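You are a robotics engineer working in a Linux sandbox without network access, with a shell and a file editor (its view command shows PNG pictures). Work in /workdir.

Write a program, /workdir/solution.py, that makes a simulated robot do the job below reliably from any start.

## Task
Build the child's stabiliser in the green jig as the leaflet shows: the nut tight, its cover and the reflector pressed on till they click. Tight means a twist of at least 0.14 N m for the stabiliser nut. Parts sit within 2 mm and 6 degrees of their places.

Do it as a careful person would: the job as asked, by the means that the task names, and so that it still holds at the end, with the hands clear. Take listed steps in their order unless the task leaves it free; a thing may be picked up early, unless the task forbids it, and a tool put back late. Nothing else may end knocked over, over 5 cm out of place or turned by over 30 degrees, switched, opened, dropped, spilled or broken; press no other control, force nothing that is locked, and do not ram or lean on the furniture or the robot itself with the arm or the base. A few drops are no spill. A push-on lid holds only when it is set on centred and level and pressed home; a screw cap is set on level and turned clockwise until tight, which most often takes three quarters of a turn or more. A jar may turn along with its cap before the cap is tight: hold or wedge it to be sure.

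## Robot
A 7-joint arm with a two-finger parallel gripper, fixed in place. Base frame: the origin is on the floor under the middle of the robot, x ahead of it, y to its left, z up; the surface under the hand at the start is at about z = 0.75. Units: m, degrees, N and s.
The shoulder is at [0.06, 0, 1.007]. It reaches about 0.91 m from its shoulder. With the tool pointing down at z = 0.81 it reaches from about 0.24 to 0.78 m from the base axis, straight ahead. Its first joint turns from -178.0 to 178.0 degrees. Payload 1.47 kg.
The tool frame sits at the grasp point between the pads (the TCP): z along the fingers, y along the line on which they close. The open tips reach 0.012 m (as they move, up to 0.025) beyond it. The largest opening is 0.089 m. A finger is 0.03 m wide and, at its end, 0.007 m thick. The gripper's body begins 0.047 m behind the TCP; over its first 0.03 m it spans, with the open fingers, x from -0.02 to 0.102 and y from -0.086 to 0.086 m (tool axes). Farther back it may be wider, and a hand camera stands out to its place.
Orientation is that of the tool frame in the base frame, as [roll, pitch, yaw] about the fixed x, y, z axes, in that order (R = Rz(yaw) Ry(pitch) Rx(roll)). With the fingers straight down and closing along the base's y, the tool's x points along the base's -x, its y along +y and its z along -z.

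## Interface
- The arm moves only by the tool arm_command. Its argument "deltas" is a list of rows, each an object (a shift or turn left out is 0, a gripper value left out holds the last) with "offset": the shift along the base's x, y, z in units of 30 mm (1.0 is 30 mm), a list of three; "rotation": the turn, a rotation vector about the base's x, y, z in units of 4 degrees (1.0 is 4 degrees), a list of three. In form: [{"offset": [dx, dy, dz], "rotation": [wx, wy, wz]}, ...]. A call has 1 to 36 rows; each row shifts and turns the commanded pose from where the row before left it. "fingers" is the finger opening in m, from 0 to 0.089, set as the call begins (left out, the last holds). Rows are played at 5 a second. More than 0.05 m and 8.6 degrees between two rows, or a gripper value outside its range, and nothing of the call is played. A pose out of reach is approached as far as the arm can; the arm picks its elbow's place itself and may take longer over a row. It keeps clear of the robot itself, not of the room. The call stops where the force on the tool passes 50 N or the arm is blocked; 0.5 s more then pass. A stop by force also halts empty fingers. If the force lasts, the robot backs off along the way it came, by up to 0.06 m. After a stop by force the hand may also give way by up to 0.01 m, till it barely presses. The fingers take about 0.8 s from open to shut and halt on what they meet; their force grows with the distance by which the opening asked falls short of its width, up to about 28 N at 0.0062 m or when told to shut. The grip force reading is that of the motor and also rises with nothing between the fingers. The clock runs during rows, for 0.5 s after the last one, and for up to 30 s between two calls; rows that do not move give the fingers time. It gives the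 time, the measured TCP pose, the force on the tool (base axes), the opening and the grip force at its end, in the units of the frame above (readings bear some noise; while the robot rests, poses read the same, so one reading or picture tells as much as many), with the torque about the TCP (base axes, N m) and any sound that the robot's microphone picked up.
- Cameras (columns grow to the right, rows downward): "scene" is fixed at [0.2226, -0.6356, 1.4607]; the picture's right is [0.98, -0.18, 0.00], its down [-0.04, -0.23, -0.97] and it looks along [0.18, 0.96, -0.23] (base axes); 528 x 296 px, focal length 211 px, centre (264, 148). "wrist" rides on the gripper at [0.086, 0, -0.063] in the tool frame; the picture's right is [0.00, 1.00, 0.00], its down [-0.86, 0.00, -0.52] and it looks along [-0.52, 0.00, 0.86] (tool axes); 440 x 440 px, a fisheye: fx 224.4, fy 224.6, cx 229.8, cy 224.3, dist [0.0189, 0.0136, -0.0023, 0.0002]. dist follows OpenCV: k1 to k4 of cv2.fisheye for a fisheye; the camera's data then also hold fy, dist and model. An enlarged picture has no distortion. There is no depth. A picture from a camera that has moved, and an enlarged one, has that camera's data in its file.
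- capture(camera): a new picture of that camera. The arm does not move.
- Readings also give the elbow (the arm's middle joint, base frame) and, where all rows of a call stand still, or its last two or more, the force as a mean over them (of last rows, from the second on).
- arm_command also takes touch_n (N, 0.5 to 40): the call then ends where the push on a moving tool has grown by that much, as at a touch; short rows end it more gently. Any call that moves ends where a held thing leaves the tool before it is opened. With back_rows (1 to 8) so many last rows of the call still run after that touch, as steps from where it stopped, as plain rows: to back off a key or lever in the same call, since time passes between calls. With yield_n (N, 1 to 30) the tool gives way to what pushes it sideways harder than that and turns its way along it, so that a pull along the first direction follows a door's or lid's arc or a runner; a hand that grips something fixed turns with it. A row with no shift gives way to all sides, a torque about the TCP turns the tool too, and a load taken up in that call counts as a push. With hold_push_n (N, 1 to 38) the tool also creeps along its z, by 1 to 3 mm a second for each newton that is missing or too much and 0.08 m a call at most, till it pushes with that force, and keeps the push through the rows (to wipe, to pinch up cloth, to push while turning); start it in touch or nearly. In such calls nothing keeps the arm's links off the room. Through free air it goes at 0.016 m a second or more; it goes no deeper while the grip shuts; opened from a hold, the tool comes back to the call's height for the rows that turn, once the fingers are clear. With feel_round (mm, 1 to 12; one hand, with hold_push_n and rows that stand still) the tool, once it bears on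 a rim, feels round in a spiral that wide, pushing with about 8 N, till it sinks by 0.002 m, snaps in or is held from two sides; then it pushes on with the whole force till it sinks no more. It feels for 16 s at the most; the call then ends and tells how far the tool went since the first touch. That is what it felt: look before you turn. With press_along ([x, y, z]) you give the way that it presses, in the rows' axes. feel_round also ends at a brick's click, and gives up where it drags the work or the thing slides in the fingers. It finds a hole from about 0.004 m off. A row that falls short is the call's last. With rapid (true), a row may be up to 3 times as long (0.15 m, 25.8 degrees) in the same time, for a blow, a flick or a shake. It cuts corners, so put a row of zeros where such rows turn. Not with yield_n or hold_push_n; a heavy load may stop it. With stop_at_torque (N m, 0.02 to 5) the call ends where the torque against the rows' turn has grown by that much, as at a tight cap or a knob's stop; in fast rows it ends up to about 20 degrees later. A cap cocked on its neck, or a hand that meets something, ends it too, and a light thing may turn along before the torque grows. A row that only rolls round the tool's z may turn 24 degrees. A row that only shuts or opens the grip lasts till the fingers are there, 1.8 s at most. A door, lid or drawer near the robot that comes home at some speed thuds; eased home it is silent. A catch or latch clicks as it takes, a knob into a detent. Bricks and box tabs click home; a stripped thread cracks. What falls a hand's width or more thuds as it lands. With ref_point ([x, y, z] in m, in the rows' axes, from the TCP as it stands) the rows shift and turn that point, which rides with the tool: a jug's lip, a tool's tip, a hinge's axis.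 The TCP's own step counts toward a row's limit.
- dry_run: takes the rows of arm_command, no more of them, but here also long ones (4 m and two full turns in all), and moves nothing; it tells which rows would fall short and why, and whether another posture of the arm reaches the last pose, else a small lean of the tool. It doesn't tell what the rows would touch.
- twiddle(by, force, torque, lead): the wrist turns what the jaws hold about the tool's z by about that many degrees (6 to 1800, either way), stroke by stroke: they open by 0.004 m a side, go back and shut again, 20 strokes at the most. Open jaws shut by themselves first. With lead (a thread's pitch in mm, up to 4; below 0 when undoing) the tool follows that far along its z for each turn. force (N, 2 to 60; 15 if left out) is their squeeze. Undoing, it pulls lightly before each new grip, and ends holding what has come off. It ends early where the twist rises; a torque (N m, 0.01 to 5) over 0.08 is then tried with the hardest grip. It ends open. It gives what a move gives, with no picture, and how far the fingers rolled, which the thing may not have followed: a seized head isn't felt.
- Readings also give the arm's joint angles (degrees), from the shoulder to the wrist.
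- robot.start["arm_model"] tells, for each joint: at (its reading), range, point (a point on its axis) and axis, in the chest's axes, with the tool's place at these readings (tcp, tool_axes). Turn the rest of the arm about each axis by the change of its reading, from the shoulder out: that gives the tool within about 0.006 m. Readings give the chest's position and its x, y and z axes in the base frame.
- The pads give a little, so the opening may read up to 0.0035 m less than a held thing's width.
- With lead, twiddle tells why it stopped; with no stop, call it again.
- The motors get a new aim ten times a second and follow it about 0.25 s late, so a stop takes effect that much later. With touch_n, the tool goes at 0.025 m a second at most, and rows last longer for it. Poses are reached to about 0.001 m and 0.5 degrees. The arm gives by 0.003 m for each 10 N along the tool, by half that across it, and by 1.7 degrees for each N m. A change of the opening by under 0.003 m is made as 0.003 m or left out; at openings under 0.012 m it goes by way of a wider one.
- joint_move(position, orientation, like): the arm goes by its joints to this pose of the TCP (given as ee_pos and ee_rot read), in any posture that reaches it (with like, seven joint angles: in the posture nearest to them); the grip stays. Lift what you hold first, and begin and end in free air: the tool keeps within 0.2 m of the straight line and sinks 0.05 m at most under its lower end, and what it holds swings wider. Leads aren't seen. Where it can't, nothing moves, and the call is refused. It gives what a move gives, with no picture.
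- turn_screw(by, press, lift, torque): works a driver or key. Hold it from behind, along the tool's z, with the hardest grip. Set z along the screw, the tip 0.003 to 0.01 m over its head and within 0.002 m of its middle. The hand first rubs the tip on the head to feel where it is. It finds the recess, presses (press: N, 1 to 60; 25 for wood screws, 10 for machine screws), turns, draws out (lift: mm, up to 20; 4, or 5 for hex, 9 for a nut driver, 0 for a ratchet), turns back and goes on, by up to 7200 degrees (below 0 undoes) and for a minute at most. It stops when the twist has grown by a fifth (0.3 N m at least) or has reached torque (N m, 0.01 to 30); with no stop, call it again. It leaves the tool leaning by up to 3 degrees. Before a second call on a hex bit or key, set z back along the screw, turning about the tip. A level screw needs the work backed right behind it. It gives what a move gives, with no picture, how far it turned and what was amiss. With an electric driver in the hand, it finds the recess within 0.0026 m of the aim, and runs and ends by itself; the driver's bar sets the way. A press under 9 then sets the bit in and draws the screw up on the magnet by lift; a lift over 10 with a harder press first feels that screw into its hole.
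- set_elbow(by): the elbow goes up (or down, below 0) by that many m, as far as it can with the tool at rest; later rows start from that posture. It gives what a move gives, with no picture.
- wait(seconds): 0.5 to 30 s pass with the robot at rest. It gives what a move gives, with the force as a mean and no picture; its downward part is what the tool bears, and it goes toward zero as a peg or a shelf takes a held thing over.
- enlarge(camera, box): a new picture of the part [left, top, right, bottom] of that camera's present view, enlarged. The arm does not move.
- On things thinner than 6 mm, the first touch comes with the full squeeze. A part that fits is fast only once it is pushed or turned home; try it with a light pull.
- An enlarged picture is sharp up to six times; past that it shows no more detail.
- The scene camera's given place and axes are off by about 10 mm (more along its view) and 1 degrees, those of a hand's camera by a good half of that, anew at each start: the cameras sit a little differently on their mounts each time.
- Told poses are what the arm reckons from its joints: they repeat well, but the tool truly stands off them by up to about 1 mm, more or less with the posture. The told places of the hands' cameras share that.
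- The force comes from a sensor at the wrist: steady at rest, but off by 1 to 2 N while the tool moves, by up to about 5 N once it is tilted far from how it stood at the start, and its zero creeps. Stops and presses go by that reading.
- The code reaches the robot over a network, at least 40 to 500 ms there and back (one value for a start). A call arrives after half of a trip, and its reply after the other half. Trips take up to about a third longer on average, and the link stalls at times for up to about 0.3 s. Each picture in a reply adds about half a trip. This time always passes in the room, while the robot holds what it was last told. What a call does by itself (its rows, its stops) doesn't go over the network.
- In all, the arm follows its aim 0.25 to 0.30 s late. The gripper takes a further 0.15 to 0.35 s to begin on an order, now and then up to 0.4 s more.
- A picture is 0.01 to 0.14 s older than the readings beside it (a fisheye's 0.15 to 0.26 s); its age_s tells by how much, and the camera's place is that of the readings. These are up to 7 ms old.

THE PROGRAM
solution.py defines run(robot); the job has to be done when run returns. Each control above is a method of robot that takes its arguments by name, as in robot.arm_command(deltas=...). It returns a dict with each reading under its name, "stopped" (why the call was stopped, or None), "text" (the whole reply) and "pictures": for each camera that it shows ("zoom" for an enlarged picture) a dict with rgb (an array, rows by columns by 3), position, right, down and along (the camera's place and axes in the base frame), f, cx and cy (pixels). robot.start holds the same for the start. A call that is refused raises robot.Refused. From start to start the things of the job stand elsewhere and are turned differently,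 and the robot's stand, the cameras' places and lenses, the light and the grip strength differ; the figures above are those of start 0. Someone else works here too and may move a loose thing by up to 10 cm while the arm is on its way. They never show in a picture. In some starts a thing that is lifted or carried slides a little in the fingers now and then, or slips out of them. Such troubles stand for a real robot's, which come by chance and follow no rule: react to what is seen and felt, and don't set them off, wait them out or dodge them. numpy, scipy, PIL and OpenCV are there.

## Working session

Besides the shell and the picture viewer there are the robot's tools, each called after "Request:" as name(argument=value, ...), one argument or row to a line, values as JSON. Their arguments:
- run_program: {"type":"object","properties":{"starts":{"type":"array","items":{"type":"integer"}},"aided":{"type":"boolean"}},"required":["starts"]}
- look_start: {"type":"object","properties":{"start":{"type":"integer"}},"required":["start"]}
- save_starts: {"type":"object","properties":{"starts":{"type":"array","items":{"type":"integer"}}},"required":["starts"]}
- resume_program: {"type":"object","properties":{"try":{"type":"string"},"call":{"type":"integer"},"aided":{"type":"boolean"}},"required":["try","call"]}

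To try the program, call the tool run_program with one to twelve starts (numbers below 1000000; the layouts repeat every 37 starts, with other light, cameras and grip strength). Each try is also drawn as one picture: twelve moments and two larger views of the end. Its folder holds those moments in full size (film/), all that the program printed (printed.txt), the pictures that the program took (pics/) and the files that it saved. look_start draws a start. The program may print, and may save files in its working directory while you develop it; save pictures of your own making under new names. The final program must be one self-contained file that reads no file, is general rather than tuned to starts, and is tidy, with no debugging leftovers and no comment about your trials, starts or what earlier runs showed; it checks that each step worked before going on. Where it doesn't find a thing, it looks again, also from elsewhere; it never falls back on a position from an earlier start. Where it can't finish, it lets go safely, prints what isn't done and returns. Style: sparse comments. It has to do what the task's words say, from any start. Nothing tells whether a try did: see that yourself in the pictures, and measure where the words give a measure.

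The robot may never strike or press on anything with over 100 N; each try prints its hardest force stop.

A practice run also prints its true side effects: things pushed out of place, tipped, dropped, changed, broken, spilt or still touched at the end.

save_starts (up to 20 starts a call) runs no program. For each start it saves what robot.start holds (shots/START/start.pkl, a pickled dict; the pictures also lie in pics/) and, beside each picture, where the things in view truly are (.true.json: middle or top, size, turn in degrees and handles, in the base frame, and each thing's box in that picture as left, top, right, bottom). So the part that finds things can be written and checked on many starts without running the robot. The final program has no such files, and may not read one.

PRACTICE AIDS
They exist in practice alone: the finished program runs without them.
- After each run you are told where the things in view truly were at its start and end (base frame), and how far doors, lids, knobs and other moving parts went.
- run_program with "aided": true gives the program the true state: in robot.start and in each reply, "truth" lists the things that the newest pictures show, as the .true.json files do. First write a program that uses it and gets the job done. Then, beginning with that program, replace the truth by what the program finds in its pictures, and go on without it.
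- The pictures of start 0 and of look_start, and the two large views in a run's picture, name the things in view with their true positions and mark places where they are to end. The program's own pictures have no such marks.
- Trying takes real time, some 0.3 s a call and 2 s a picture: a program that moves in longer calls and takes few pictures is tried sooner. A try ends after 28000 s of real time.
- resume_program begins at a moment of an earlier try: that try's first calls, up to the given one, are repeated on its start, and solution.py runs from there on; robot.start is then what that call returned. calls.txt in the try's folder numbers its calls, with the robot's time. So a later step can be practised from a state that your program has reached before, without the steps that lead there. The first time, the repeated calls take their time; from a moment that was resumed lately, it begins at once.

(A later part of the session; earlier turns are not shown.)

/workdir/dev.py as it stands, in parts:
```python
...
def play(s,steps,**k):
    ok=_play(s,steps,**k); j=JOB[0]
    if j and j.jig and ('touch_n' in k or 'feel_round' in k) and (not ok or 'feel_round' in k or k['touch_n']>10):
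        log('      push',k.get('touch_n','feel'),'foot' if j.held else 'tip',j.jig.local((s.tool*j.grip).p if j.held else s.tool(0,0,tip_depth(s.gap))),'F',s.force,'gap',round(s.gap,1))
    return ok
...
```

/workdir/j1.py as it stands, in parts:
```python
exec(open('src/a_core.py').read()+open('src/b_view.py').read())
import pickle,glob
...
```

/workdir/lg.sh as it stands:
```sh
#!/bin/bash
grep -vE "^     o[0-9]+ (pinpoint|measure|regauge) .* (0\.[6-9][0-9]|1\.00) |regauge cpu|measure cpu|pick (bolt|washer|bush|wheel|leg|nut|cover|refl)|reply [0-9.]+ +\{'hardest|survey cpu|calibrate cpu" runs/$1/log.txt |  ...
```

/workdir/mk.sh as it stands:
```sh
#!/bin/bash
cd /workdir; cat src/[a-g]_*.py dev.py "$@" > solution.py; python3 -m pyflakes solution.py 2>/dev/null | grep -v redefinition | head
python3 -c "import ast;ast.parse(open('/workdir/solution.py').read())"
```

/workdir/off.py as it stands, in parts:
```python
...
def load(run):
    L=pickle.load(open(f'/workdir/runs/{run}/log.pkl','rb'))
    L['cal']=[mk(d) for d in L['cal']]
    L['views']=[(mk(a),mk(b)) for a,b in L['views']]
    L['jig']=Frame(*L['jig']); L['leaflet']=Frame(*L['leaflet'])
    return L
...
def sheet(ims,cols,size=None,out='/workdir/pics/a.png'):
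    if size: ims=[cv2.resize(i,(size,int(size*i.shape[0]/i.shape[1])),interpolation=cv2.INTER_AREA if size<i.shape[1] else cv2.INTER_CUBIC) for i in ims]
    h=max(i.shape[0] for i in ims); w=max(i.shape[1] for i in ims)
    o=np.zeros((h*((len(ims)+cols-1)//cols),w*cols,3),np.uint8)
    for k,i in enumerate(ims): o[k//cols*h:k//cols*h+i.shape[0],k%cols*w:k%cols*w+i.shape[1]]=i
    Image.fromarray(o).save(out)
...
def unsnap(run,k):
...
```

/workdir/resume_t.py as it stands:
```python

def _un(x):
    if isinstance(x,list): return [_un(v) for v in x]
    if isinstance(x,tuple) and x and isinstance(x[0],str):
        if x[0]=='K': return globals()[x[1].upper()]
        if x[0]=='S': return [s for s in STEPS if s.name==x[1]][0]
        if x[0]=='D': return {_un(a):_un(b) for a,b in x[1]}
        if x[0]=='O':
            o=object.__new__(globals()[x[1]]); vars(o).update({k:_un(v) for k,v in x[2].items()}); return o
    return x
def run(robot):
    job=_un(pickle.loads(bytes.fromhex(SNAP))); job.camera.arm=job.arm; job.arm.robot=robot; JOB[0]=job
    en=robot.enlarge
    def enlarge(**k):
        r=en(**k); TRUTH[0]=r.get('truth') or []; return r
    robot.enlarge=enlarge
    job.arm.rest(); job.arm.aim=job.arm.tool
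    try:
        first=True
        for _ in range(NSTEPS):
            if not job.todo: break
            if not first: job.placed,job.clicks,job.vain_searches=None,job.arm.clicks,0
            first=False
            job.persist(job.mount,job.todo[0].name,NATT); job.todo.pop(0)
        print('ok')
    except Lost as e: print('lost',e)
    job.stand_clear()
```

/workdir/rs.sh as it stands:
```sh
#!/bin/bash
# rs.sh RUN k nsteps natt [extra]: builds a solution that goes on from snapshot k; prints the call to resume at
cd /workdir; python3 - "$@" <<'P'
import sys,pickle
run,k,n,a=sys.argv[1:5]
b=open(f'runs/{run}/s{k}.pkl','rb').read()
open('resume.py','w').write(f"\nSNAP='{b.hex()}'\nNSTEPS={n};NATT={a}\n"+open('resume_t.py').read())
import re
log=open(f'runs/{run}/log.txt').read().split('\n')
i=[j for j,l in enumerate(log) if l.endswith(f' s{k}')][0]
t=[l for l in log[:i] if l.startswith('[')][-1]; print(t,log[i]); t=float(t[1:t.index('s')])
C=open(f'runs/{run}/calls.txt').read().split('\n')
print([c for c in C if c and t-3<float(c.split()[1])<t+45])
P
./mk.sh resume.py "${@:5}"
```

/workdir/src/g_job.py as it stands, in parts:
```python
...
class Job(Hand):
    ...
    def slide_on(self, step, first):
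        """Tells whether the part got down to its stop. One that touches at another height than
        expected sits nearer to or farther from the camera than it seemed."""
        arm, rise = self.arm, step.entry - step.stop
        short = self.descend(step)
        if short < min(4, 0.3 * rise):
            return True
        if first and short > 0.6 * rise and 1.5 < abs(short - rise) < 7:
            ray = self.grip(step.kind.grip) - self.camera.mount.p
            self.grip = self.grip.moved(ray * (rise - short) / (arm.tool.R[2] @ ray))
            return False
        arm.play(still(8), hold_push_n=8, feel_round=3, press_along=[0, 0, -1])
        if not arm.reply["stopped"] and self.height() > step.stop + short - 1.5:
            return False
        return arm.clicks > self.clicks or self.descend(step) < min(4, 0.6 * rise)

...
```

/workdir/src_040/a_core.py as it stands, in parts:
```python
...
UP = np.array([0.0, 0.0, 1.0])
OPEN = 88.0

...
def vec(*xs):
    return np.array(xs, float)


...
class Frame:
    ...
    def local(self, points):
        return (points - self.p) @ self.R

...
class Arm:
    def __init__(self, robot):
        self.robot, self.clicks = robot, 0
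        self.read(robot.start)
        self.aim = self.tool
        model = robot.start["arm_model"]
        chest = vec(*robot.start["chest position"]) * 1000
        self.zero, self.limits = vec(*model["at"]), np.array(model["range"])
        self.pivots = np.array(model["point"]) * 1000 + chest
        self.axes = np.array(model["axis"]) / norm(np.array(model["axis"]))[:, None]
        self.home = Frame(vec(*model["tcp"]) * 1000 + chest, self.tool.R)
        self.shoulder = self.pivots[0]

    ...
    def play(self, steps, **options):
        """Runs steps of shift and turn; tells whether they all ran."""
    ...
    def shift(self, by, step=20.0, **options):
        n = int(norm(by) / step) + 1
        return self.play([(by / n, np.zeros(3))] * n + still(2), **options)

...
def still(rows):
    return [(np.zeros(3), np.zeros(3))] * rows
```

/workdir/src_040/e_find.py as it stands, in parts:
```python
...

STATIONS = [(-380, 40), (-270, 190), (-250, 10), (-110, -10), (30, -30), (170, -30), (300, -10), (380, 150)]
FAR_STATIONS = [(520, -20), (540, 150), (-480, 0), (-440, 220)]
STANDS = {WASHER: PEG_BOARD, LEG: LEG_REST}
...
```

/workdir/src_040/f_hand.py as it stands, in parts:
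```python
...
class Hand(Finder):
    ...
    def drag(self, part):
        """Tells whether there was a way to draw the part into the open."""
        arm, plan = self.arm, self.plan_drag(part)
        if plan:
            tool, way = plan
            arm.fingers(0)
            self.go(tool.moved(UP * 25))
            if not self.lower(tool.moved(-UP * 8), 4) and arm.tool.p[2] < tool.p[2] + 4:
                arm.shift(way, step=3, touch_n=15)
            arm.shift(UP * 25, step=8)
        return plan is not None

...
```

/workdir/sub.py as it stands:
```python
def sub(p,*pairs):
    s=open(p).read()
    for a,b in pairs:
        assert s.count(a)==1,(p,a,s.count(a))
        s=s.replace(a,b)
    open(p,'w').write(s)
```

View /workdir/runs/040_start16/film.png

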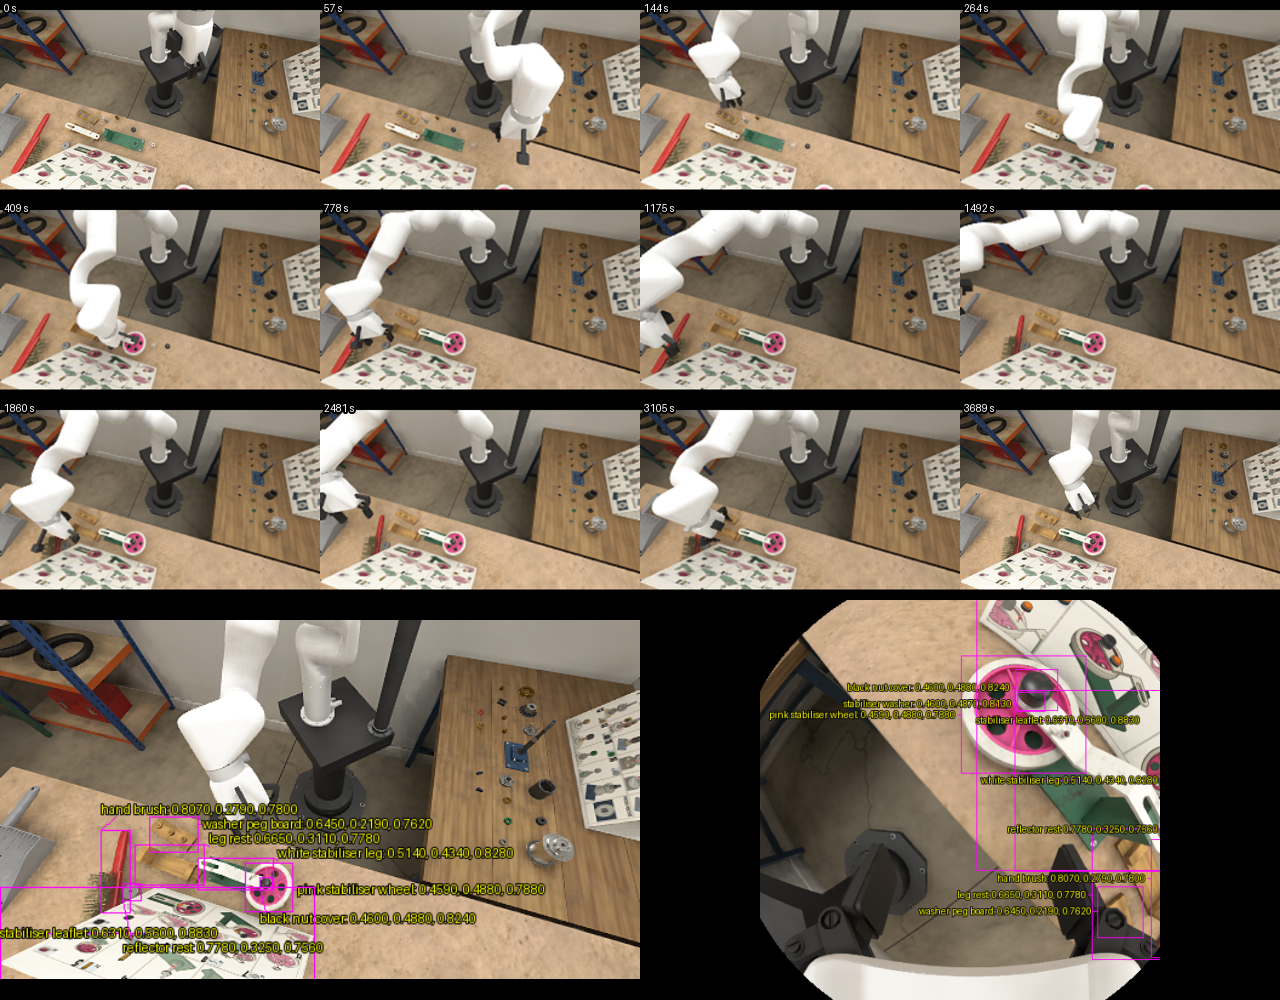

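```bash
cd /workdir && cat > t39.py <<'E'
from off import *
import re
run='runs/040_start16'
C=[l.split() for l in open(run+'/calls.txt')]
Z=sorted(glob.glob(run+'/pics/*_zoom.png'),key=lambda f:int(f.split('/')[-1].split('_')[0]))
E=[c for c in C if c[3]=='enlarge']; print(len(Z),len(E))
s=unsnap('040_start16',5); ims=[]
for c,f in zip(E,Z):
    if 1310<float(c[1])<1480:
        d=json.load(open(f[:-4]+'.json')); img=np.array(Image.open(f).convert('RGB')); cv2.putText(img,c[0],(10,40),0,1.4,(0,0,255),3); ims.append(img)
        print(c[0],c[1],s.jig.local(vec(*d['position'])*1e3).round())
sheet(ims,6,220)
b=s.jig.local(s.bulk); 
for z in (20,50,80): q=b[abs(b[:,2]-z)<8]; print(z,len(q),q.min(0).round() if len(q) else 0,q.max(0).round() if len(q) else 0)
E
python3 t39.py
```

```text
396 396
438 1318.5 [303. 125. 183.]
450 1350.7 [375. 141. 334.]
452 1354.1 [285. 129. 184.]
454 1356.4 [326. 139. 184.]
456 1359.2 [381. 123. 185.]
458 1392.5 [281. 141. 335.]
460 1395.6 [375. 131. 334.]
462 1398.7 [316. 164. 334.]
464 1402.7 [311. -76. 334.]
466 1406.4 [402. -16. 184.]
468 1409.5 [326.  78. 182.]
470 1413.7 [280. -41. 182.]
472 1450.0 [344. -10. 183.]
474 1455.1 [215.  -8. 182.]
476 1458.2 [ 278. -112.  184.]
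20 222 [457.  21.  18.] [507. 288.  18.]
50 218 [448.  29.  48.] [495. 275.  48.]
80 184 [440.  42.  78.] [486. 262.  78.]
```

View /workdir/pics/a.png

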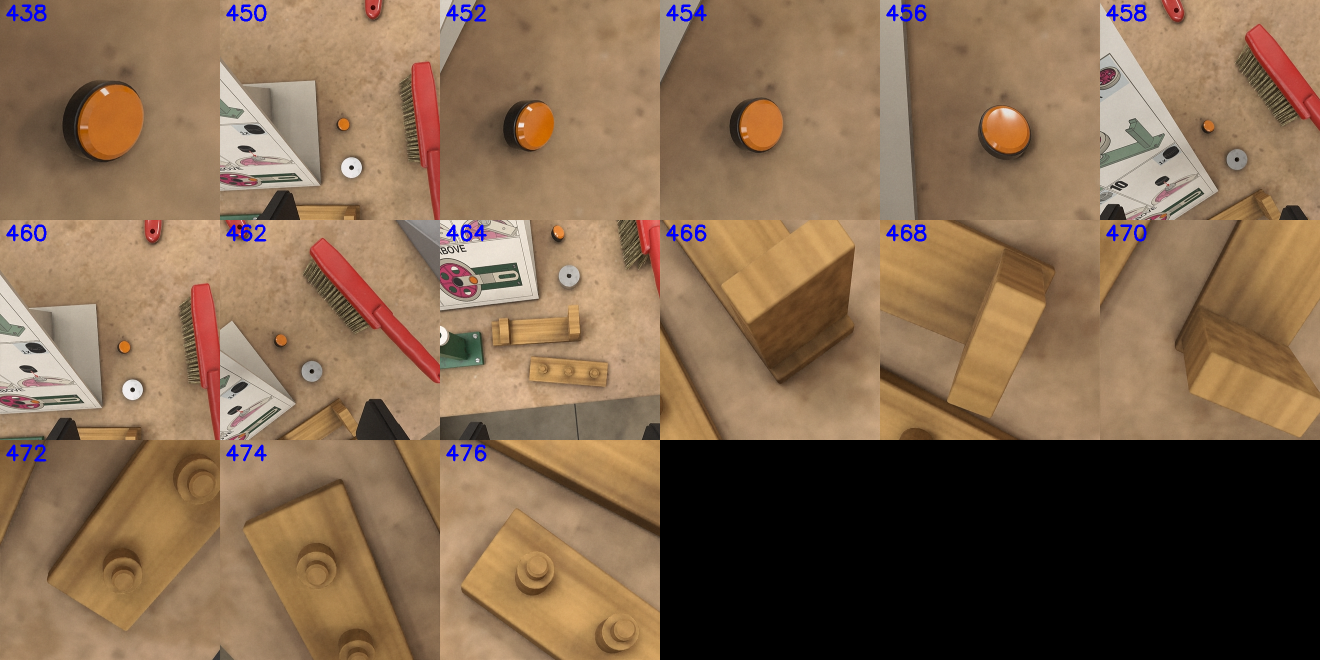

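```bash
cd /workdir && python3 - <<'E'
from sub import sub
sub('src/f_hand.py',
("                arm.shift(way, step=3, touch_n=15)\n","                arm.play(still(6) + [(way / 20, np.zeros(3))] * 20 + still(2), hold_push_n=6, press_along=DOWN)\n"))
sub('src/g_job.py',("press_along=[0, 0, -1]","press_along=DOWN"))
sub('src/a_core.py',("OPEN = 88.0","DOWN = [0, 0, -1]\nOPEN = 88.0"))
sub('src/e_find.py',("(300, -10), (380, 150)]","(300, -10), (450, 0), (380, 150)]"),("[(520, -20), (540, 150)","[(560, -20), (540, 150)"))
sub('dev.py',("('touch_n' in k or 'feel_round' in k) and (not ok or 'feel_round' in k or k['touch_n']>10)","('touch_n' in k or 'hold_push_n' in k) and (not ok or 'hold_push_n' in k or k['touch_n']>10)"))
E
echo "ATTEMPTS=7" >> dev.py; ./rs.sh 040_start0 1 1 5
```

```text
[151s] insert bolt   TROUBLE in insert the move ended early s1
['65 148.6 s arm_command', '66 148.7 s enlarge', '67 150.9 s arm_command', '68 154.7 s arm_command', '69 155.8 s wait', '70 157.7 s arm_command', '71 160.5 s arm_command', '72 163.2 s arm_command', '73 163.3 s enlarge', '74 165.8 s arm_command', '75 165.9 s enlarge', '76 169.4 s arm_command', '77 169.5 s enlarge', '78 172.0 s arm_command', '79 174.5 s arm_command', '80 174.6 s enlarge', '81 177.7 s arm_command', '82 177.8 s enlarge', '83 180.7 s arm_command', '84 180.8 s enlarge', '85 185.0 s arm_command', '86 185.1 s enlarge']
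```

Request:
resume_program(
  try="040_start0",
  call=69,
  aided=true,
)

```text
start 0: the program ran to its end; ended at 525 s after 118 calls; force stops 0; side effects: none; picture: runs/041_start0/film.png
truly, at the start (base frame, m): stabiliser axle bolt middle [0.354, 0.504, 0.782], turned -68.0 degrees; brass wheel bush middle [0.424, 0.278, 0.767], turned -174.0 degrees; pink stabiliser wheel middle [0.371, 0.655, 0.766], turned -114.0 degrees; white stabiliser leg middle [0.699, 0.15, 0.79], turned -46.0 degrees; stabiliser nut middle [0.267, 0.482, 0.754], turned 152.0 degrees; black nut cover middle [0.393, 0.458, 0.759], turned -144.0 degrees; round orange reflector middle [0.473, 0.3, 0.765], turned 63.0 degrees; stabiliser leaflet middle [0.625, 0.425, 0.883], turned -44.0 degrees
truly, at the end (base frame, m): stabiliser axle bolt middle [0.46, 0.346, 0.795], turned 133.0 degrees; stabiliser washer middle [0.576, 0.135, 0.771], turned -44.0 degrees; brass wheel bush middle [0.424, 0.278, 0.767], turned -174.0 degrees; pink stabiliser wheel middle [0.371, 0.655, 0.766], turned -114.0 degrees; stabiliser washer middle [0.608, 0.104, 0.771], turned -44.0 degrees; white stabiliser leg middle [0.699, 0.15, 0.79], turned -46.0 degrees; stabiliser washer middle [0.64, 0.072, 0.771], turned -44.0 degrees; stabiliser nut middle [0.267, 0.482, 0.754], turned 152.0 degrees; black nut cover middle [0.393, 0.458, 0.759], turned -144.0 degrees; round orange reflector middle [0.359, 0.397, 0.757], turned 93.0 degrees; washer peg board middle [0.608, 0.104, 0.762], turned -44.0 degrees; stabiliser leaflet middle [0.625, 0.425, 0.883], turned -44.0 degrees; leg rest middle [0.695, 0.154, 0.778], turned -46.0 degrees; reflector rest middle [0.778,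 0.184, 0.756], turned -45.0 degrees
bolt: the fingers cannot close on the bolt where it lay
ok
```

```bash
cd /workdir; ./lg.sh 041_start0 150 | grep -vE "POSTURE| 0\.[0-2][0-9] | 0.00|plan_pick.*(cover|reflector)" | head -50; ./rs.sh 040_start16 1 1 5
```

```text
 o002 check_assembly bolt 0.31 [-0.8 2.9 10.1] lean 19 moved [-2.4 0.5 3.6]
[171s] seek bolt
 o003 LOCATE bolt guess [19.5 63.4 0.] 0.44 [23.7 64.7 13.2] true-est [-1.4 -0.6 -6.2] tilt 94 est 84
 o004 LOCATE bolt guess [42.6 62.3 0.] 0.58 [22.8 63.9 6.5] true-est [-0.2 -0.6 0.6] tilt 94 est 94
 plan_pick cpu 0.1 bolt None
 plan_pick cpu 14.5 bolt None
[280s] drag bolt
 plan_drag cpu 0.5 (array([-15., 10.]), array([14.3, -20.5, 0.]))
 push 4 tip [6. 71.4 20.1] F [0.3 -0.1 0.3] gap 0.0
 push feel tip [18.2 53. 19.8] F [-1.6 0.9 6.] gap 0.0
 TROUBLE in pick the fingers cannot close on the bolt where it lay s1
[312s] seek bolt
 o006 LOCATE bolt guess [28.3 56.2 0.] 0.70 [32.6 55.7 6.7] true-est [-0.3 0.1 0.4] tilt 94 est 94
 plan_pick cpu 0.3 bolt None
 plan_pick cpu 10.2 bolt angles [-24. 34.] gap 17 room 2.2 ROUGH pad [-12. -0. 21.9]
[382s] put_down
 plan_pick cpu 0.0 bolt angles [-2. -20.] gap 24 room 8.0 pad [9. 0. 18.3]
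 plan_pick cpu 0.0 bolt angles [13. -20.] gap 24 room 8.0 pad [9. -0. 18.3]
 plan_pick cpu 0.0 bolt angles [28. -20.] gap 24 room 3.3 pad [9. 0. 18.3]
 plan_pick cpu 0.0 bolt angles [43. -20.] gap 24 room 3.3 pad [9. 0. 18.3]
 plan_pick cpu 0.0 bolt angles [58. -20.] gap 24 room 8.0 pad [9. 0. 18.3]
 plan_pick cpu 0.0 bolt angles [73. -20.] gap 24 room 8.0 pad [9. -0. 18.3]
 plan_pick cpu 0.0 bolt angles [88. -20.] gap 24 room 8.0 pad [9. 0. 18.3]
 plan_pick cpu 0.0 bolt angles [103. -20.] gap 24 room 8.0 pad [9. -0. 18.3]
 plan_pick cpu 0.0 bolt angles [118. -20.] gap 24 room 8.0 pad [9. -0. 18.3]
 plan_pick cpu 0.0 bolt angles [133. -20.] gap 24 room 8.0 pad [9. 0. 18.3]
 plan_pick cpu 0.0 bolt angles [-32. 60.] gap 24 room 8.0 pad [-9. -0. 18.8]
 plan_pick cpu 0.0 bolt angles [-17. 60.] gap 24 room 8.0 pad [-9. -0. 18.8]
 plan_pick cpu 0.0 bolt angles [-2. 60.] gap 24 room 8.0 pad [-9. -0. 18.8]
 plan_pick cpu 0.0 bolt angles [13. 60.] gap 24 room 8.0 pad [-9. 0. 18.8]
 plan_pick cpu 0.0 bolt angles [-152. -20.] gap 24 room 8.0 pad [9. 0. 18.3]
 plan_pick cpu 0.0 bolt angles [43. 10.] gap 24 room 8.0 pad [-0. 0. 19.2]
 plan_pick cpu 0.0 bolt angles [58. 10.] gap 24 room 8.0 pad [0. -0. 19.2]
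 plan_pick cpu 0.0 bolt angles [73. 10.] gap 24 room 8.0 pad [0. -0. 19.2]
 plan_pick cpu 0.0 bolt angles [88. 10.] gap 24 room 8.0 pad [-0. 0. 19.2]
 plan_pick cpu 0.0 bolt angles [103. 10.] gap 24 room 8.0 pad [-0. -0. 19.2]
 plan_pick cpu 0.0 bolt angles [-62. -20.] gap 24 room 8.0 pad [9. -0. 18.3]
 plan_pick cpu 0.0 bolt angles [133. 60.] gap 24 room 8.0 pad [-9. 0. 18.8]
 plan_pick cpu 0.0 bolt angles [-32. -20.] gap 24 room 8.0 pad [9. 0. 18.3]
 plan_pick cpu 0.0 bolt angles [-17. -20.] gap 24 room 8.0 pad [9. -0. 18.3]
 plan_rest cpu 2.3 [-264.5 18.1 9.7] lean 90 tool [133. 39.]
 push 3 foot [-264.9 19.1 6.8] F [0.6 -0.4 0.7] gap 9.5
[402s] seek bolt
 o010 LOCATE bolt guess [-294.2 18.4 0.] 0.66 [-297.5 18.5 6.1] true-est [-0.7 -0.1 1.] tilt 94 est 94
 plan_pick cpu 0.0 bolt angles [132. -20.] gap 24 room 8.0 pad [12. 0. 21.8]
[460s] put_down
 plan_rest cpu 0.5 [-312.2 19. 0.8] lean 5 tool [135. 69.]
 push 3 foot [-311.3 19.5 -0.6] F [1. -0.3 0.3] gap 9.5
 reply 475.9 {'OOR': 'row 1'} [33. 40. 22. 104. 71. 60. -136.]
 ELBOW [0.349, 0.0269, 1.073] [0.2399, 0.139, 1.199] [-4. 74. 70. 109. 8. 32. -102.] [33. 40. 22. 104. 71. 60. -136.] dt 2.1 moved [-0.3 0.5 1.2]
[706s] drag reflector   TROUBLE in pick the fingers cannot close on the reflector where it lay s1
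['274 705.8 s arm_command', '275 705.9 s enlarge', '276 712.6 s arm_command', '277 715.4 s arm_command', '278 716.7 s arm_command', '279 719.4 s arm_command', '280 721.2 s arm_command', '281 725.5 s arm_command', '282 727.4 s arm_command', '283 728.5 s wait', '284 731.8 s arm_command', '285 734.6 s arm_command', '286 736.5 s arm_command', '287 736.7 s enlarge', '288 740.0 s arm_command', '289 740.1 s enlarge', '290 742.5 s arm_command', '291 742.6 s enlarge', '292 745.4 s arm_command', '293 745.5 s enlarge']
```

```bash
cd /workdir; ls; wc -l src/*; cat rs.sh; cat mk.sh
```

```text
ba.pkl
ba.py
base.py
c1.py
c2.py
c3.py
c4.py
c5.py
c6.py
c7.py
chaos.py
d1.py
d2.py
dev.py
ev.out
ev.py
gen.py
j1.py
jigfit.pkl
lay.py
lg.sh
m2.py
m3.py
m4.py
m5.py
m6.py
m7.py
me.py
meas.py
mk.sh
mo.py
mont.py
off.py
p1.py
p2.py
p3.py
pics
resume.py
resume_t.py
rs.sh
runs
shots
sl.py
sl2.py
sl3.py
solution.py
src
src_021
src_025
src_032
src_034
src_039
src_040
src_old
start0
sub.py
t1.py
t10.py
t11.py
t12.py
t13.py
t14.py
t15.py
t16.py
t17.py
t18.py
t19.pkl
t19.py
t2.py
t20.py
t21.py
t22.py
t23.py
t24.py
t25.py
t26.py
t27.py
t28.py
t29.py
t3.py
t30.py
t31.py
t32.py
t33.py
t34.py
t35.py
t36.py
t37.py
t38.py
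t39.py
t4.py
t5.py
t6.py
t7.py
t8.py
t9.py
x1.py
x2.py
  344 src/a_core.py
  203 src/b_view.py
   78 src/c_things.py
  318 src/c_units.py
  223 src/d_site.py
  191 src/e_find.py
  298 src/f_hand.py
  280 src/g_job.py
 1935 total
#!/bin/bash
# rs.sh RUN k nsteps natt [extra]: builds a solution that goes on from snapshot k; prints the call to resume at
cd /workdir; python3 - "$@" <<'P'
import sys,pickle
run,k,n,a=sys.argv[1:5]
b=open(f'runs/{run}/s{k}.pkl','rb').read()
open('resume.py','w').write(f"\nSNAP='{b.hex()}'\nNSTEPS={n};NATT={a}\n"+open('resume_t.py').read())
import re
log=open(f'runs/{run}/log.txt').read().split('\n')
i=[j for j,l in enumerate(log) if l.endswith(f' s{k}')][0]
t=[l for l in log[:i] if l.startswith('[')][-1]; print(t,log[i]); t=float(t[1:t.index('s')])
C=open(f'runs/{run}/calls.txt').read().split('\n')
print([c for c in C if c and t-3<float(c.split()[1])<t+45])
P
./mk.sh resume.py "${@:5}"
#!/bin/bash
cd /workdir; cat src/[a-g]_*.py dev.py "$@" > solution.py; python3 -m pyflakes solution.py 2>/dev/null | grep -v redefinition | head
python3 -c "import ast;ast.parse(open('/workdir/solution.py').read())"
```

Request:
resume_program(
  try="040_start16",
  call=283,
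  aided=true,
)

```text
start 16: the program ran to its end; ended at 1225 s after 156 calls; force stops 0; side effects: none; picture: runs/042_start16/film.png
truly, at the start (base frame, m): stabiliser axle bolt middle [0.554, 0.299, 0.782], turned -103.0 degrees; stabiliser washer middle [0.619, 0.256, 0.771], turned -55.0 degrees; brass wheel bush middle [0.492, 0.314, 0.767], turned -13.0 degrees; pink stabiliser wheel middle [0.367, 0.803, 0.766], turned -9.0 degrees; stabiliser washer middle [0.644, 0.219, 0.771], turned -55.0 degrees; white stabiliser leg middle [0.669, 0.306, 0.79], turned -48.0 degrees; stabiliser washer middle [0.67, 0.182, 0.771], turned -55.0 degrees; stabiliser nut middle [0.38, 0.536, 0.754], turned 172.0 degrees; black nut cover middle [0.439, 0.416, 0.759], turned -142.0 degrees
truly, at the end (base frame, m): pink stabiliser wheel middle [0.459, 0.488, 0.788], turned 2.0 degrees; white stabiliser leg middle [0.514, 0.434, 0.828], turned -45.0 degrees; stabiliser washer middle [0.46, 0.487, 0.813], turned -3.0 degrees; black nut cover middle [0.46, 0.488, 0.824], turned -77.0 degrees; round orange reflector middle [0.388, 0.499, 0.757], turned 102.0 degrees; stabiliser leaflet middle [0.62, 0.567, 0.883], turned -46.0 degrees; leg rest middle [0.662, 0.306, 0.778], turned -51.0 degrees; washer peg board middle [0.645, 0.219, 0.762], turned -56.0 degrees; reflector rest middle [0.778, 0.325, 0.756], turned -45.0 degrees
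reflector: the fingers cannot close on the reflector where it lay
reflector: the fingers cannot close on the reflector where it lay
reflector: the fingers cannot close on the reflector where it lay
reflector: the reflector is not where it seemed to be
reflector: the reflector is not where it seemed to be
lost reflector: too many attempts
```

```bash
cd /workdir; ./lg.sh 042_start16 220 | head -150; ls runs/042_start16 | head -80
```

```text
[730s] seek reflector
 POSTURE False [2. 77. 40. 48. 8. 26. -65.] [66. 36. -91.]
 o001 LOCATE reflector guess [323.6 190. 0.] 0.54 [321.6 190.5 7.6] true-est [-0.6 0.6 -0.8] tilt 27 est 29
 plan_pick cpu 0.0 reflector None
 plan_pick cpu 2.0 reflector None
[779s] drag reflector
 plan_drag cpu 2.2 (array([60., 60.]), array([36.8, -25.9, 0.]))
 push 4 tip [325. 204.9 28.6] F [1. 0.7 0.6] gap 0.0
 push feel tip [358.2 181.2 13.] F [-0.3 4.5 6.1] gap 0.0
 TROUBLE in pick the fingers cannot close on the reflector where it lay s1
[808s] seek reflector
 POSTURE False [-2. 79. 49. 53. 13. 20. -77.] [85. 36. -108.]
 o003 LOCATE reflector guess [339.8 197.7 0.] 0.65 [335.3 197.9 11.3] true-est [-0.5 1. 0.5] tilt 90 est 89
 plan_pick cpu 0.0 reflector None
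 plan_pick cpu 0.1 reflector None
[845s] drag reflector
 plan_drag cpu 1.8 (array([45., 52.]), array([25.8, -36.9, 0.]))
 push 4 tip [336.6 208.4 34.5] F [0.6 0.9 -0.5] gap 0.0
 push feel tip [360.1 173. 11.6] F [0.4 4.3 5.8] gap 0.0
 TROUBLE in pick the fingers cannot close on the reflector where it lay s2
[870s] seek reflector
 POSTURE False [9. 66. 25. 62. 23. 9. -55.] [80. 19. -95.]
 o005 LOCATE reflector guess [347.9 194.6 0.] 0.78 [349.3 195.8 7.4] true-est [-0.9 0.4 -0.5] tilt 180 est 180
 plan_pick cpu 0.2 reflector None
 plan_pick cpu 0.7 reflector angles [45. 56.] gap 27 room 4.9 ROUGH pad [-12. -0. 22.7]
[891s] drag reflector
 plan_drag cpu 2.2 (array([45., 52.]), array([-2.2, -24.9, 0.]))
 push 4 tip [349.8 205.7 26.3] F [1. 0.4 -0.6] gap 0.0
 push feel tip [348. 183.5 24.8] F [3.7 3.2 5.9] gap 0.0
 TROUBLE in pick the fingers cannot close on the reflector where it lay s3
[912s] seek reflector
 POSTURE False [11. 71. 26. 59. 23. 7. -57.] [86. 18. -100.]
 o007 LOCATE reflector guess [345.2 166. 0.] 0.83 [346.4 167. 7.4] true-est [-0.6 0.7 -0.5] tilt 180 est 180
 plan_pick cpu 0.2 reflector angles [60. 52.] gap 37 room 6.4 pad [-12. 0. 22.7]
 push 4 tip [345. 176.2 11.7] F [0.6 0.4 0.] gap 36.6
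[951s] put_down
 plan_pick cpu 0.0 reflector angles [120. -20.] gap 37 room 8.0 pad [5. 0. 18.]
 plan_pick cpu 0.0 reflector angles [135. -20.] gap 37 room 8.0 pad [5. -0. 18.]
 plan_pick cpu 0.0 reflector angles [150. -20.] gap 37 room 8.0 pad [5. -0. 18.]
 plan_pick cpu 0.0 reflector angles [165. -20.] gap 37 room 8.0 pad [5. 0. 18.]
 plan_pick cpu 0.0 reflector angles [-180. -20.] gap 37 room 8.0 pad [5. -0. 18.]
 plan_pick cpu 0.0 reflector angles [-165. -20.] gap 37 room 8.0 pad [5. -0. 18.]
 plan_pick cpu 0.0 reflector angles [-150. -20.] gap 37 room 8.0 pad [5. 0. 18.]
 plan_pick cpu 0.0 reflector angles [45. 10.] gap 37 room 8.0 pad [0. 0. 17.4]
 plan_pick cpu 0.0 reflector angles [60. 10.] gap 37 room 7.3 pad [-0. 0. 17.4]
 plan_pick cpu 0.1 reflector angles [75. 10.] gap 37 room 8.0 pad [-9. 0. 15.9]
 plan_pick cpu 0.1 reflector angles [90. 10.] gap 37 room 8.0 pad [-0. 0. 17.4]
 plan_pick cpu 0.2 reflector angles [105. 20.] gap 37 room 8.0 pad [-5. 0. 18.]
 plan_pick cpu 0.0 reflector angles [120. 20.] gap 37 room 8.0 pad [-5. -0. 18.]
 plan_pick cpu 0.0 reflector angles [135. 20.] gap 37 room 8.0 pad [-5. 0. 18.]
 plan_pick cpu 0.0 reflector angles [150. 20.] gap 37 room 8.0 pad [-5. 0. 18.]
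 plan_pick cpu 0.1 reflector angles [165. 20.] gap 37 room 8.0 pad [-5. -0. 18.]
 plan_pick cpu 0.2 reflector angles [-180. 20.] gap 37 room 8.0 pad [-5. 0. 18.]
 plan_pick cpu 0.2 reflector angles [15. -20.] gap 37 room 3.6 pad [9. -0. 16.5]
 plan_pick cpu 0.1 reflector angles [-150. 10.] gap 37 room 8.0 pad [-5. -0. 16.6]
 plan_pick cpu 0.1 reflector angles [45. -10.] gap 37 room 6.9 pad [5. 0. 16.6]
 plan_pick cpu 0.1 reflector angles [60. -10.] gap 37 room 8.0 pad [5. -0. 16.6]
 plan_pick cpu 0.0 reflector angles [75. -10.] gap 37 room 8.0 pad [0. -0. 17.4]
 plan_pick cpu 0.1 reflector angles [90. -20.] gap 37 room 8.0 pad [12. -0. 15.4]
 plan_pick cpu 0.0 reflector angles [105. -20.] gap 37 room 8.0 pad [5. -0. 18.]
 plan_pick cpu 0.2 reflector angles [-60. 0.] gap 30 room 3.6 pad [-5. 0. 15.]
 plan_pick cpu 0.2 reflector angles [-45. 0.] gap 30 room 3.6 pad [-5. 0. 15.]
 plan_pick cpu 0.2 reflector angles [150. 10.] gap 37 room 4.6 pad [-9. -0. 15.9]
 plan_pick cpu 0.1 reflector angles [165. 20.] gap 37 room 6.2 pad [-5. -0. 18.]
 plan_pick cpu 0.3 reflector angles [-180. 20.] gap 37 room 2.6 pad [5. -0. 21.6]
 plan_pick cpu 0.1 reflector None
 plan_pick cpu 0.1 reflector angles [30. 10.] gap 37 room 8.0 pad [9. -0. 19.]
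 plan_pick cpu 0.1 reflector angles [45. 10.] gap 37 room 8.0 pad [-5. -0. 16.6]
 plan_pick cpu 0.1 reflector angles [60. 10.] gap 37 room 8.0 pad [-5. -0. 16.6]
 plan_pick cpu 0.0 reflector angles [-105. -20.] gap 37 room 8.0 pad [-0. -0. 19.8]
 plan_pick cpu 0.1 reflector angles [-90. -20.] gap 30 room 8.0 pad [-0. 0. 19.8]
 plan_pick cpu 0.1 reflector angles [-75. -20.] gap 30 room 7.9 pad [-0. 0. 19.8]
 plan_pick cpu 0.1 reflector angles [-60. -20.] gap 30 room 6.6 pad [-0. 0. 19.8]
 plan_pick cpu 0.0 reflector angles [-45. -20.] gap 30 room 3.7 pad [5. 0. 18.]
 plan_pick cpu 0.1 reflector angles [150. 20.] gap 30 room 2.7 pad [-9. 0. 16.5]
 plan_pick cpu 0.1 reflector angles [-15. -20.] gap 37 room 2.0 pad [9. 0. 16.5]
 plan_pick cpu 0.1 reflector angles [0. -20.] gap 37 room 2.7 pad [-0. -0. 19.8]
 plan_pick cpu 0.1 reflector None
 plan_pick cpu 0.1 reflector angles [30. 10.] gap 37 room 4.0 pad [9. -0. 19.]
 plan_pick cpu 0.1 reflector angles [45. 0.] gap 37 room 6.8 pad [9. 0. 15.]
 plan_pick cpu 0.1 reflector angles [60. 0.] gap 37 room 6.9 pad [5. -0. 15.]
 plan_pick cpu 0.1 reflector angles [-105. 0.] gap 37 room 7.2 pad [-9. 0. 15.]
 plan_pick cpu 0.1 reflector angles [-90. 0.] gap 30 room 5.6 pad [-9. -0. 15.]
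 plan_pick cpu 0.1 reflector angles [-75. 0.] gap 30 room 3.4 pad [-9. -0. 15.]
 plan_pick cpu 0.0 reflector angles [120. -20.] gap 37 room 8.0 pad [5. 0. 18.]
 plan_pick cpu 0.0 reflector angles [135. -20.] gap 37 room 8.0 pad [5. -0. 18.]
 plan_pick cpu 0.0 reflector angles [150. -20.] gap 37 room 8.0 pad [5. -0. 18.]
 plan_pick cpu 0.0 reflector angles [165. -20.] gap 37 room 8.0 pad [5. 0. 18.]
 plan_pick cpu 0.0 reflector angles [-180. -20.] gap 37 room 8.0 pad [5. -0. 18.]
 plan_pick cpu 0.0 reflector angles [-165. -20.] gap 37 room 8.0 pad [5. -0. 18.]
 plan_pick cpu 0.0 reflector angles [-150. -20.] gap 37 room 8.0 pad [5. 0. 18.]
 plan_pick cpu 0.0 reflector angles [45. 10.] gap 37 room 8.0 pad [0. 0. 17.4]
 plan_pick cpu 0.0 reflector angles [60. 10.] gap 37 room 8.0 pad [-0. 0. 17.4]
 plan_pick cpu 0.0 reflector angles [75. 10.] gap 37 room 8.0 pad [-0. 0. 17.4]
 plan_pick cpu 0.0 reflector angles [90. 10.] gap 37 room 8.0 pad [-0. 0. 17.4]
 plan_pick cpu 0.0 reflector angles [-75. -20.] gap 37 room 8.0 pad [5. -0. 18.]
 plan_pick cpu 0.0 reflector angles [-60. -20.] gap 37 room 8.0 pad [9. 0. 16.5]
 plan_pick cpu 0.0 reflector angles [135. 20.] gap 37 room 8.0 pad [-5. 0. 18.]
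 plan_pick cpu 0.0 reflector angles [150. 20.] gap 37 room 8.0 pad [-5. 0. 18.]
 plan_pick cpu 0.0 reflector angles [165. 20.] gap 37 room 8.0 pad [-5. -0. 18.]
 plan_pick cpu 0.0 reflector angles [0. -20.] gap 37 room 8.0 pad [5. -0. 18.]
 plan_pick cpu 0.0 reflector angles [15. -20.] gap 37 room 8.0 pad [5. -0. 18.]
 plan_pick cpu 0.0 reflector angles [30. -20.] gap 37 room 8.0 pad [5. 0. 18.]
 plan_pick cpu 0.0 reflector angles [45. -10.] gap 37 room 8.0 pad [-0. -0. 17.4]
 plan_pick cpu 0.0 reflector angles [60. -10.] gap 37 room 8.0 pad [0. -0. 17.4]
 plan_pick cpu 0.0 reflector angles [75. -10.] gap 37 room 8.0 pad [0. -0. 17.4]
 plan_pick cpu 0.0 reflector angles [90. -20.] gap 37 room 8.0 pad [12. -0. 15.4]
 plan_pick cpu 0.0 reflector angles [105. -20.] gap 37 room 8.0 pad [5. -0. 18.]
 plan_pick cpu 0.0 reflector angles [120. -20.] gap 37 room 8.0 pad [5. 0. 18.]
 plan_pick cpu 0.0 reflector angles [135. -20.] gap 37 room 8.0 pad [5. -0. 18.]
 plan_pick cpu 0.0 reflector angles [150. -20.] gap 37 room 8.0 pad [5. -0. 18.]
 plan_pick cpu 0.0 reflector angles [165. -20.] gap 37 room 8.0 pad [5. 0. 18.]
 plan_pick cpu 0.0 reflector angles [-180. -20.] gap 37 room 8.0 pad [5. -0. 18.]
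 plan_pick cpu 0.0 reflector angles [-165. -20.] gap 37 room 8.0 pad [5. -0. 18.]
 plan_pick cpu 0.0 reflector angles [-150. -10.] gap 37 room 8.0 pad [-0. -0. 17.4]
 plan_pick cpu 0.0 reflector angles [45. 10.] gap 37 room 8.0 pad [0. 0. 17.4]
 plan_pick cpu 0.0 reflector angles [60. 10.] gap 37 room 8.0 pad [0. -0. 17.4]
 plan_pick cpu 0.0 reflector angles [75. 10.] gap 37 room 8.0 pad [-0. 0. 17.4]
 plan_pick cpu 0.1 reflector angles [90. 10.] gap 37 room 6.7 pad [-9. 0. 15.9]
 plan_pick cpu 0.1 reflector angles [-75. -20.] gap 37 room 6.7 pad [9. 0. 16.5]
 plan_pick cpu 0.0 reflector angles [-60. -20.] gap 37 room 8.0 pad [5. 0. 18.]
 plan_pick cpu 0.0 reflector angles [135. 20.] gap 37 room 8.0 pad [-5. -0. 18.]
 plan_pick cpu 0.0 reflector angles [150. 20.] gap 37 room 8.0 pad [-5. -0. 18.]
 plan_pick cpu 0.0 reflector angles [165. 20.] gap 37 room 8.0 pad [-5. -0. 18.]
 plan_pick cpu 0.0 reflector angles [-180. 20.] gap 37 room 8.0 pad [-5. 0. 18.]
 plan_pick cpu 0.0 reflector angles [-165. 20.] gap 37 room 8.0 pad [-5. 0. 18.]
 plan_pick cpu 0.1 reflector angles [30. -20.] gap 37 room 8.0 pad [5. 0. 18.]
 plan_pick cpu 0.1 reflector angles [45. -20.] gap 37 room 7.9 pad [9. -0. 16.5]
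 plan_pick cpu 0.1 reflector angles [60. -20.] gap 37 room 4.8 pad [9. -0. 16.5]
 plan_pick cpu 0.0 reflector angles [75. -20.] gap 37 room 7.4 pad [5. 0. 18.]
 plan_pick cpu 0.0 reflector angles [90. -20.] gap 37 room 8.0 pad [5. 0. 18.]
 plan_pick cpu 0.0 reflector angles [105. -20.] gap 37 room 8.0 pad [5. -0. 18.]
 plan_pick cpu 0.2 reflector angles [120. 10.] gap 37 room 8.0 pad [5. -0. 18.3]
 plan_pick cpu 0.2 reflector angles [135. 10.] gap 37 room 5.4 pad [5. 0. 18.3]
 plan_pick cpu 0.5 reflector angles [150. 45.] gap 37 room 8.0 pad [-5. -0. 20.8]
 plan_pick cpu 0.1 reflector angles [165. -20.] gap 37 room 8.0 pad [-9. 0. 23.1]
 plan_pick cpu 0.0 reflector angles [-180. -10.] gap 37 room 7.8 pad [0. -0. 17.4]
 plan_pick cpu 0.0 reflector angles [15. 10.] gap 37 room 8.0 pad [-0. -0. 17.4]
 plan_pick cpu 0.1 reflector angles [30. 0.] gap 37 room 8.0 pad [-5. -0. 15.]
 plan_pick cpu 0.0 reflector None
 plan_pick cpu 0.0 reflector angles [-120. -10.] gap 37 room 8.0 pad [-0. -0. 17.4]
 plan_pick cpu 0.0 reflector angles [-105. -10.] gap 37 room 8.0 pad [0. 0. 17.4]
 plan_pick cpu 0.0 reflector angles [-90. -20.] gap 37 room 8.0 pad [5. -0. 18.]
 plan_pick cpu 0.0 reflector angles [-75. -20.] gap 37 room 8.0 pad [5. -0. 18.]
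 plan_pick cpu 0.0 reflector angles [-60. -20.] gap 37 room 8.0 pad [5. 0. 18.]
 plan_pick cpu 0.0 reflector angles [-45. -20.] gap 37 room 7.6 pad [5. 0. 18.]
 plan_pick cpu 0.2 reflector angles [-30. -20.] gap 37 room 6.8 pad [-9. -0. 23.1]
 plan_pick cpu 0.2 reflector angles [-15. 45.] gap 37 room 8.0 pad [-5. 0. 20.8]
 plan_pick cpu 0.1 reflector angles [-180. -10.] gap 37 room 7.7 pad [-5. -0. 18.3]
 plan_pick cpu 0.1 reflector angles [15. 0.] gap 37 room 7.3 pad [9. 0. 15.]
calls.txt
end.jpg
film
film.png
l001.pkl
l003.pkl
l005.pkl
l007.pkl
l011.pkl
l015.pkl
l016.pkl
l018.pkl
log.txt
o001_reflector_locate_54.jpg
o002_reflector_measure_75.jpg
o003_reflector_locate_65.jpg
o004_reflector_measure_67.jpg
o005_reflector_locate_77.jpg
o006_reflector_measure_88.jpg
o007_reflector_locate_82.jpg
o008_reflector_measure_83.jpg
o009_reflector_pinpoint_72.jpg
o010_reflector_pinpoint_80.jpg
o011_reflector_locate_56.jpg
o012_reflector_measure_60.jpg
o013_reflector_pinpoint_80.jpg
o014_reflector_pinpoint_86.jpg
o015_reflector_locate_47.jpg
o016_reflector_locate_51.jpg
o017_reflector_measure_11.jpg
o018_reflector_locate_53.jpg
o019_reflector_measure_8.jpg
pics
printed.txt
s1.pkl
s2.pkl
s3.pkl
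s4.pkl
s5.pkl
solution.py
v002.pkl
v004.pkl
v006.pkl
v008.pkl
v009.pkl
v010.pkl
v012.pkl
v013.pkl
v014.pkl
v017.pkl
v019.pkl
```

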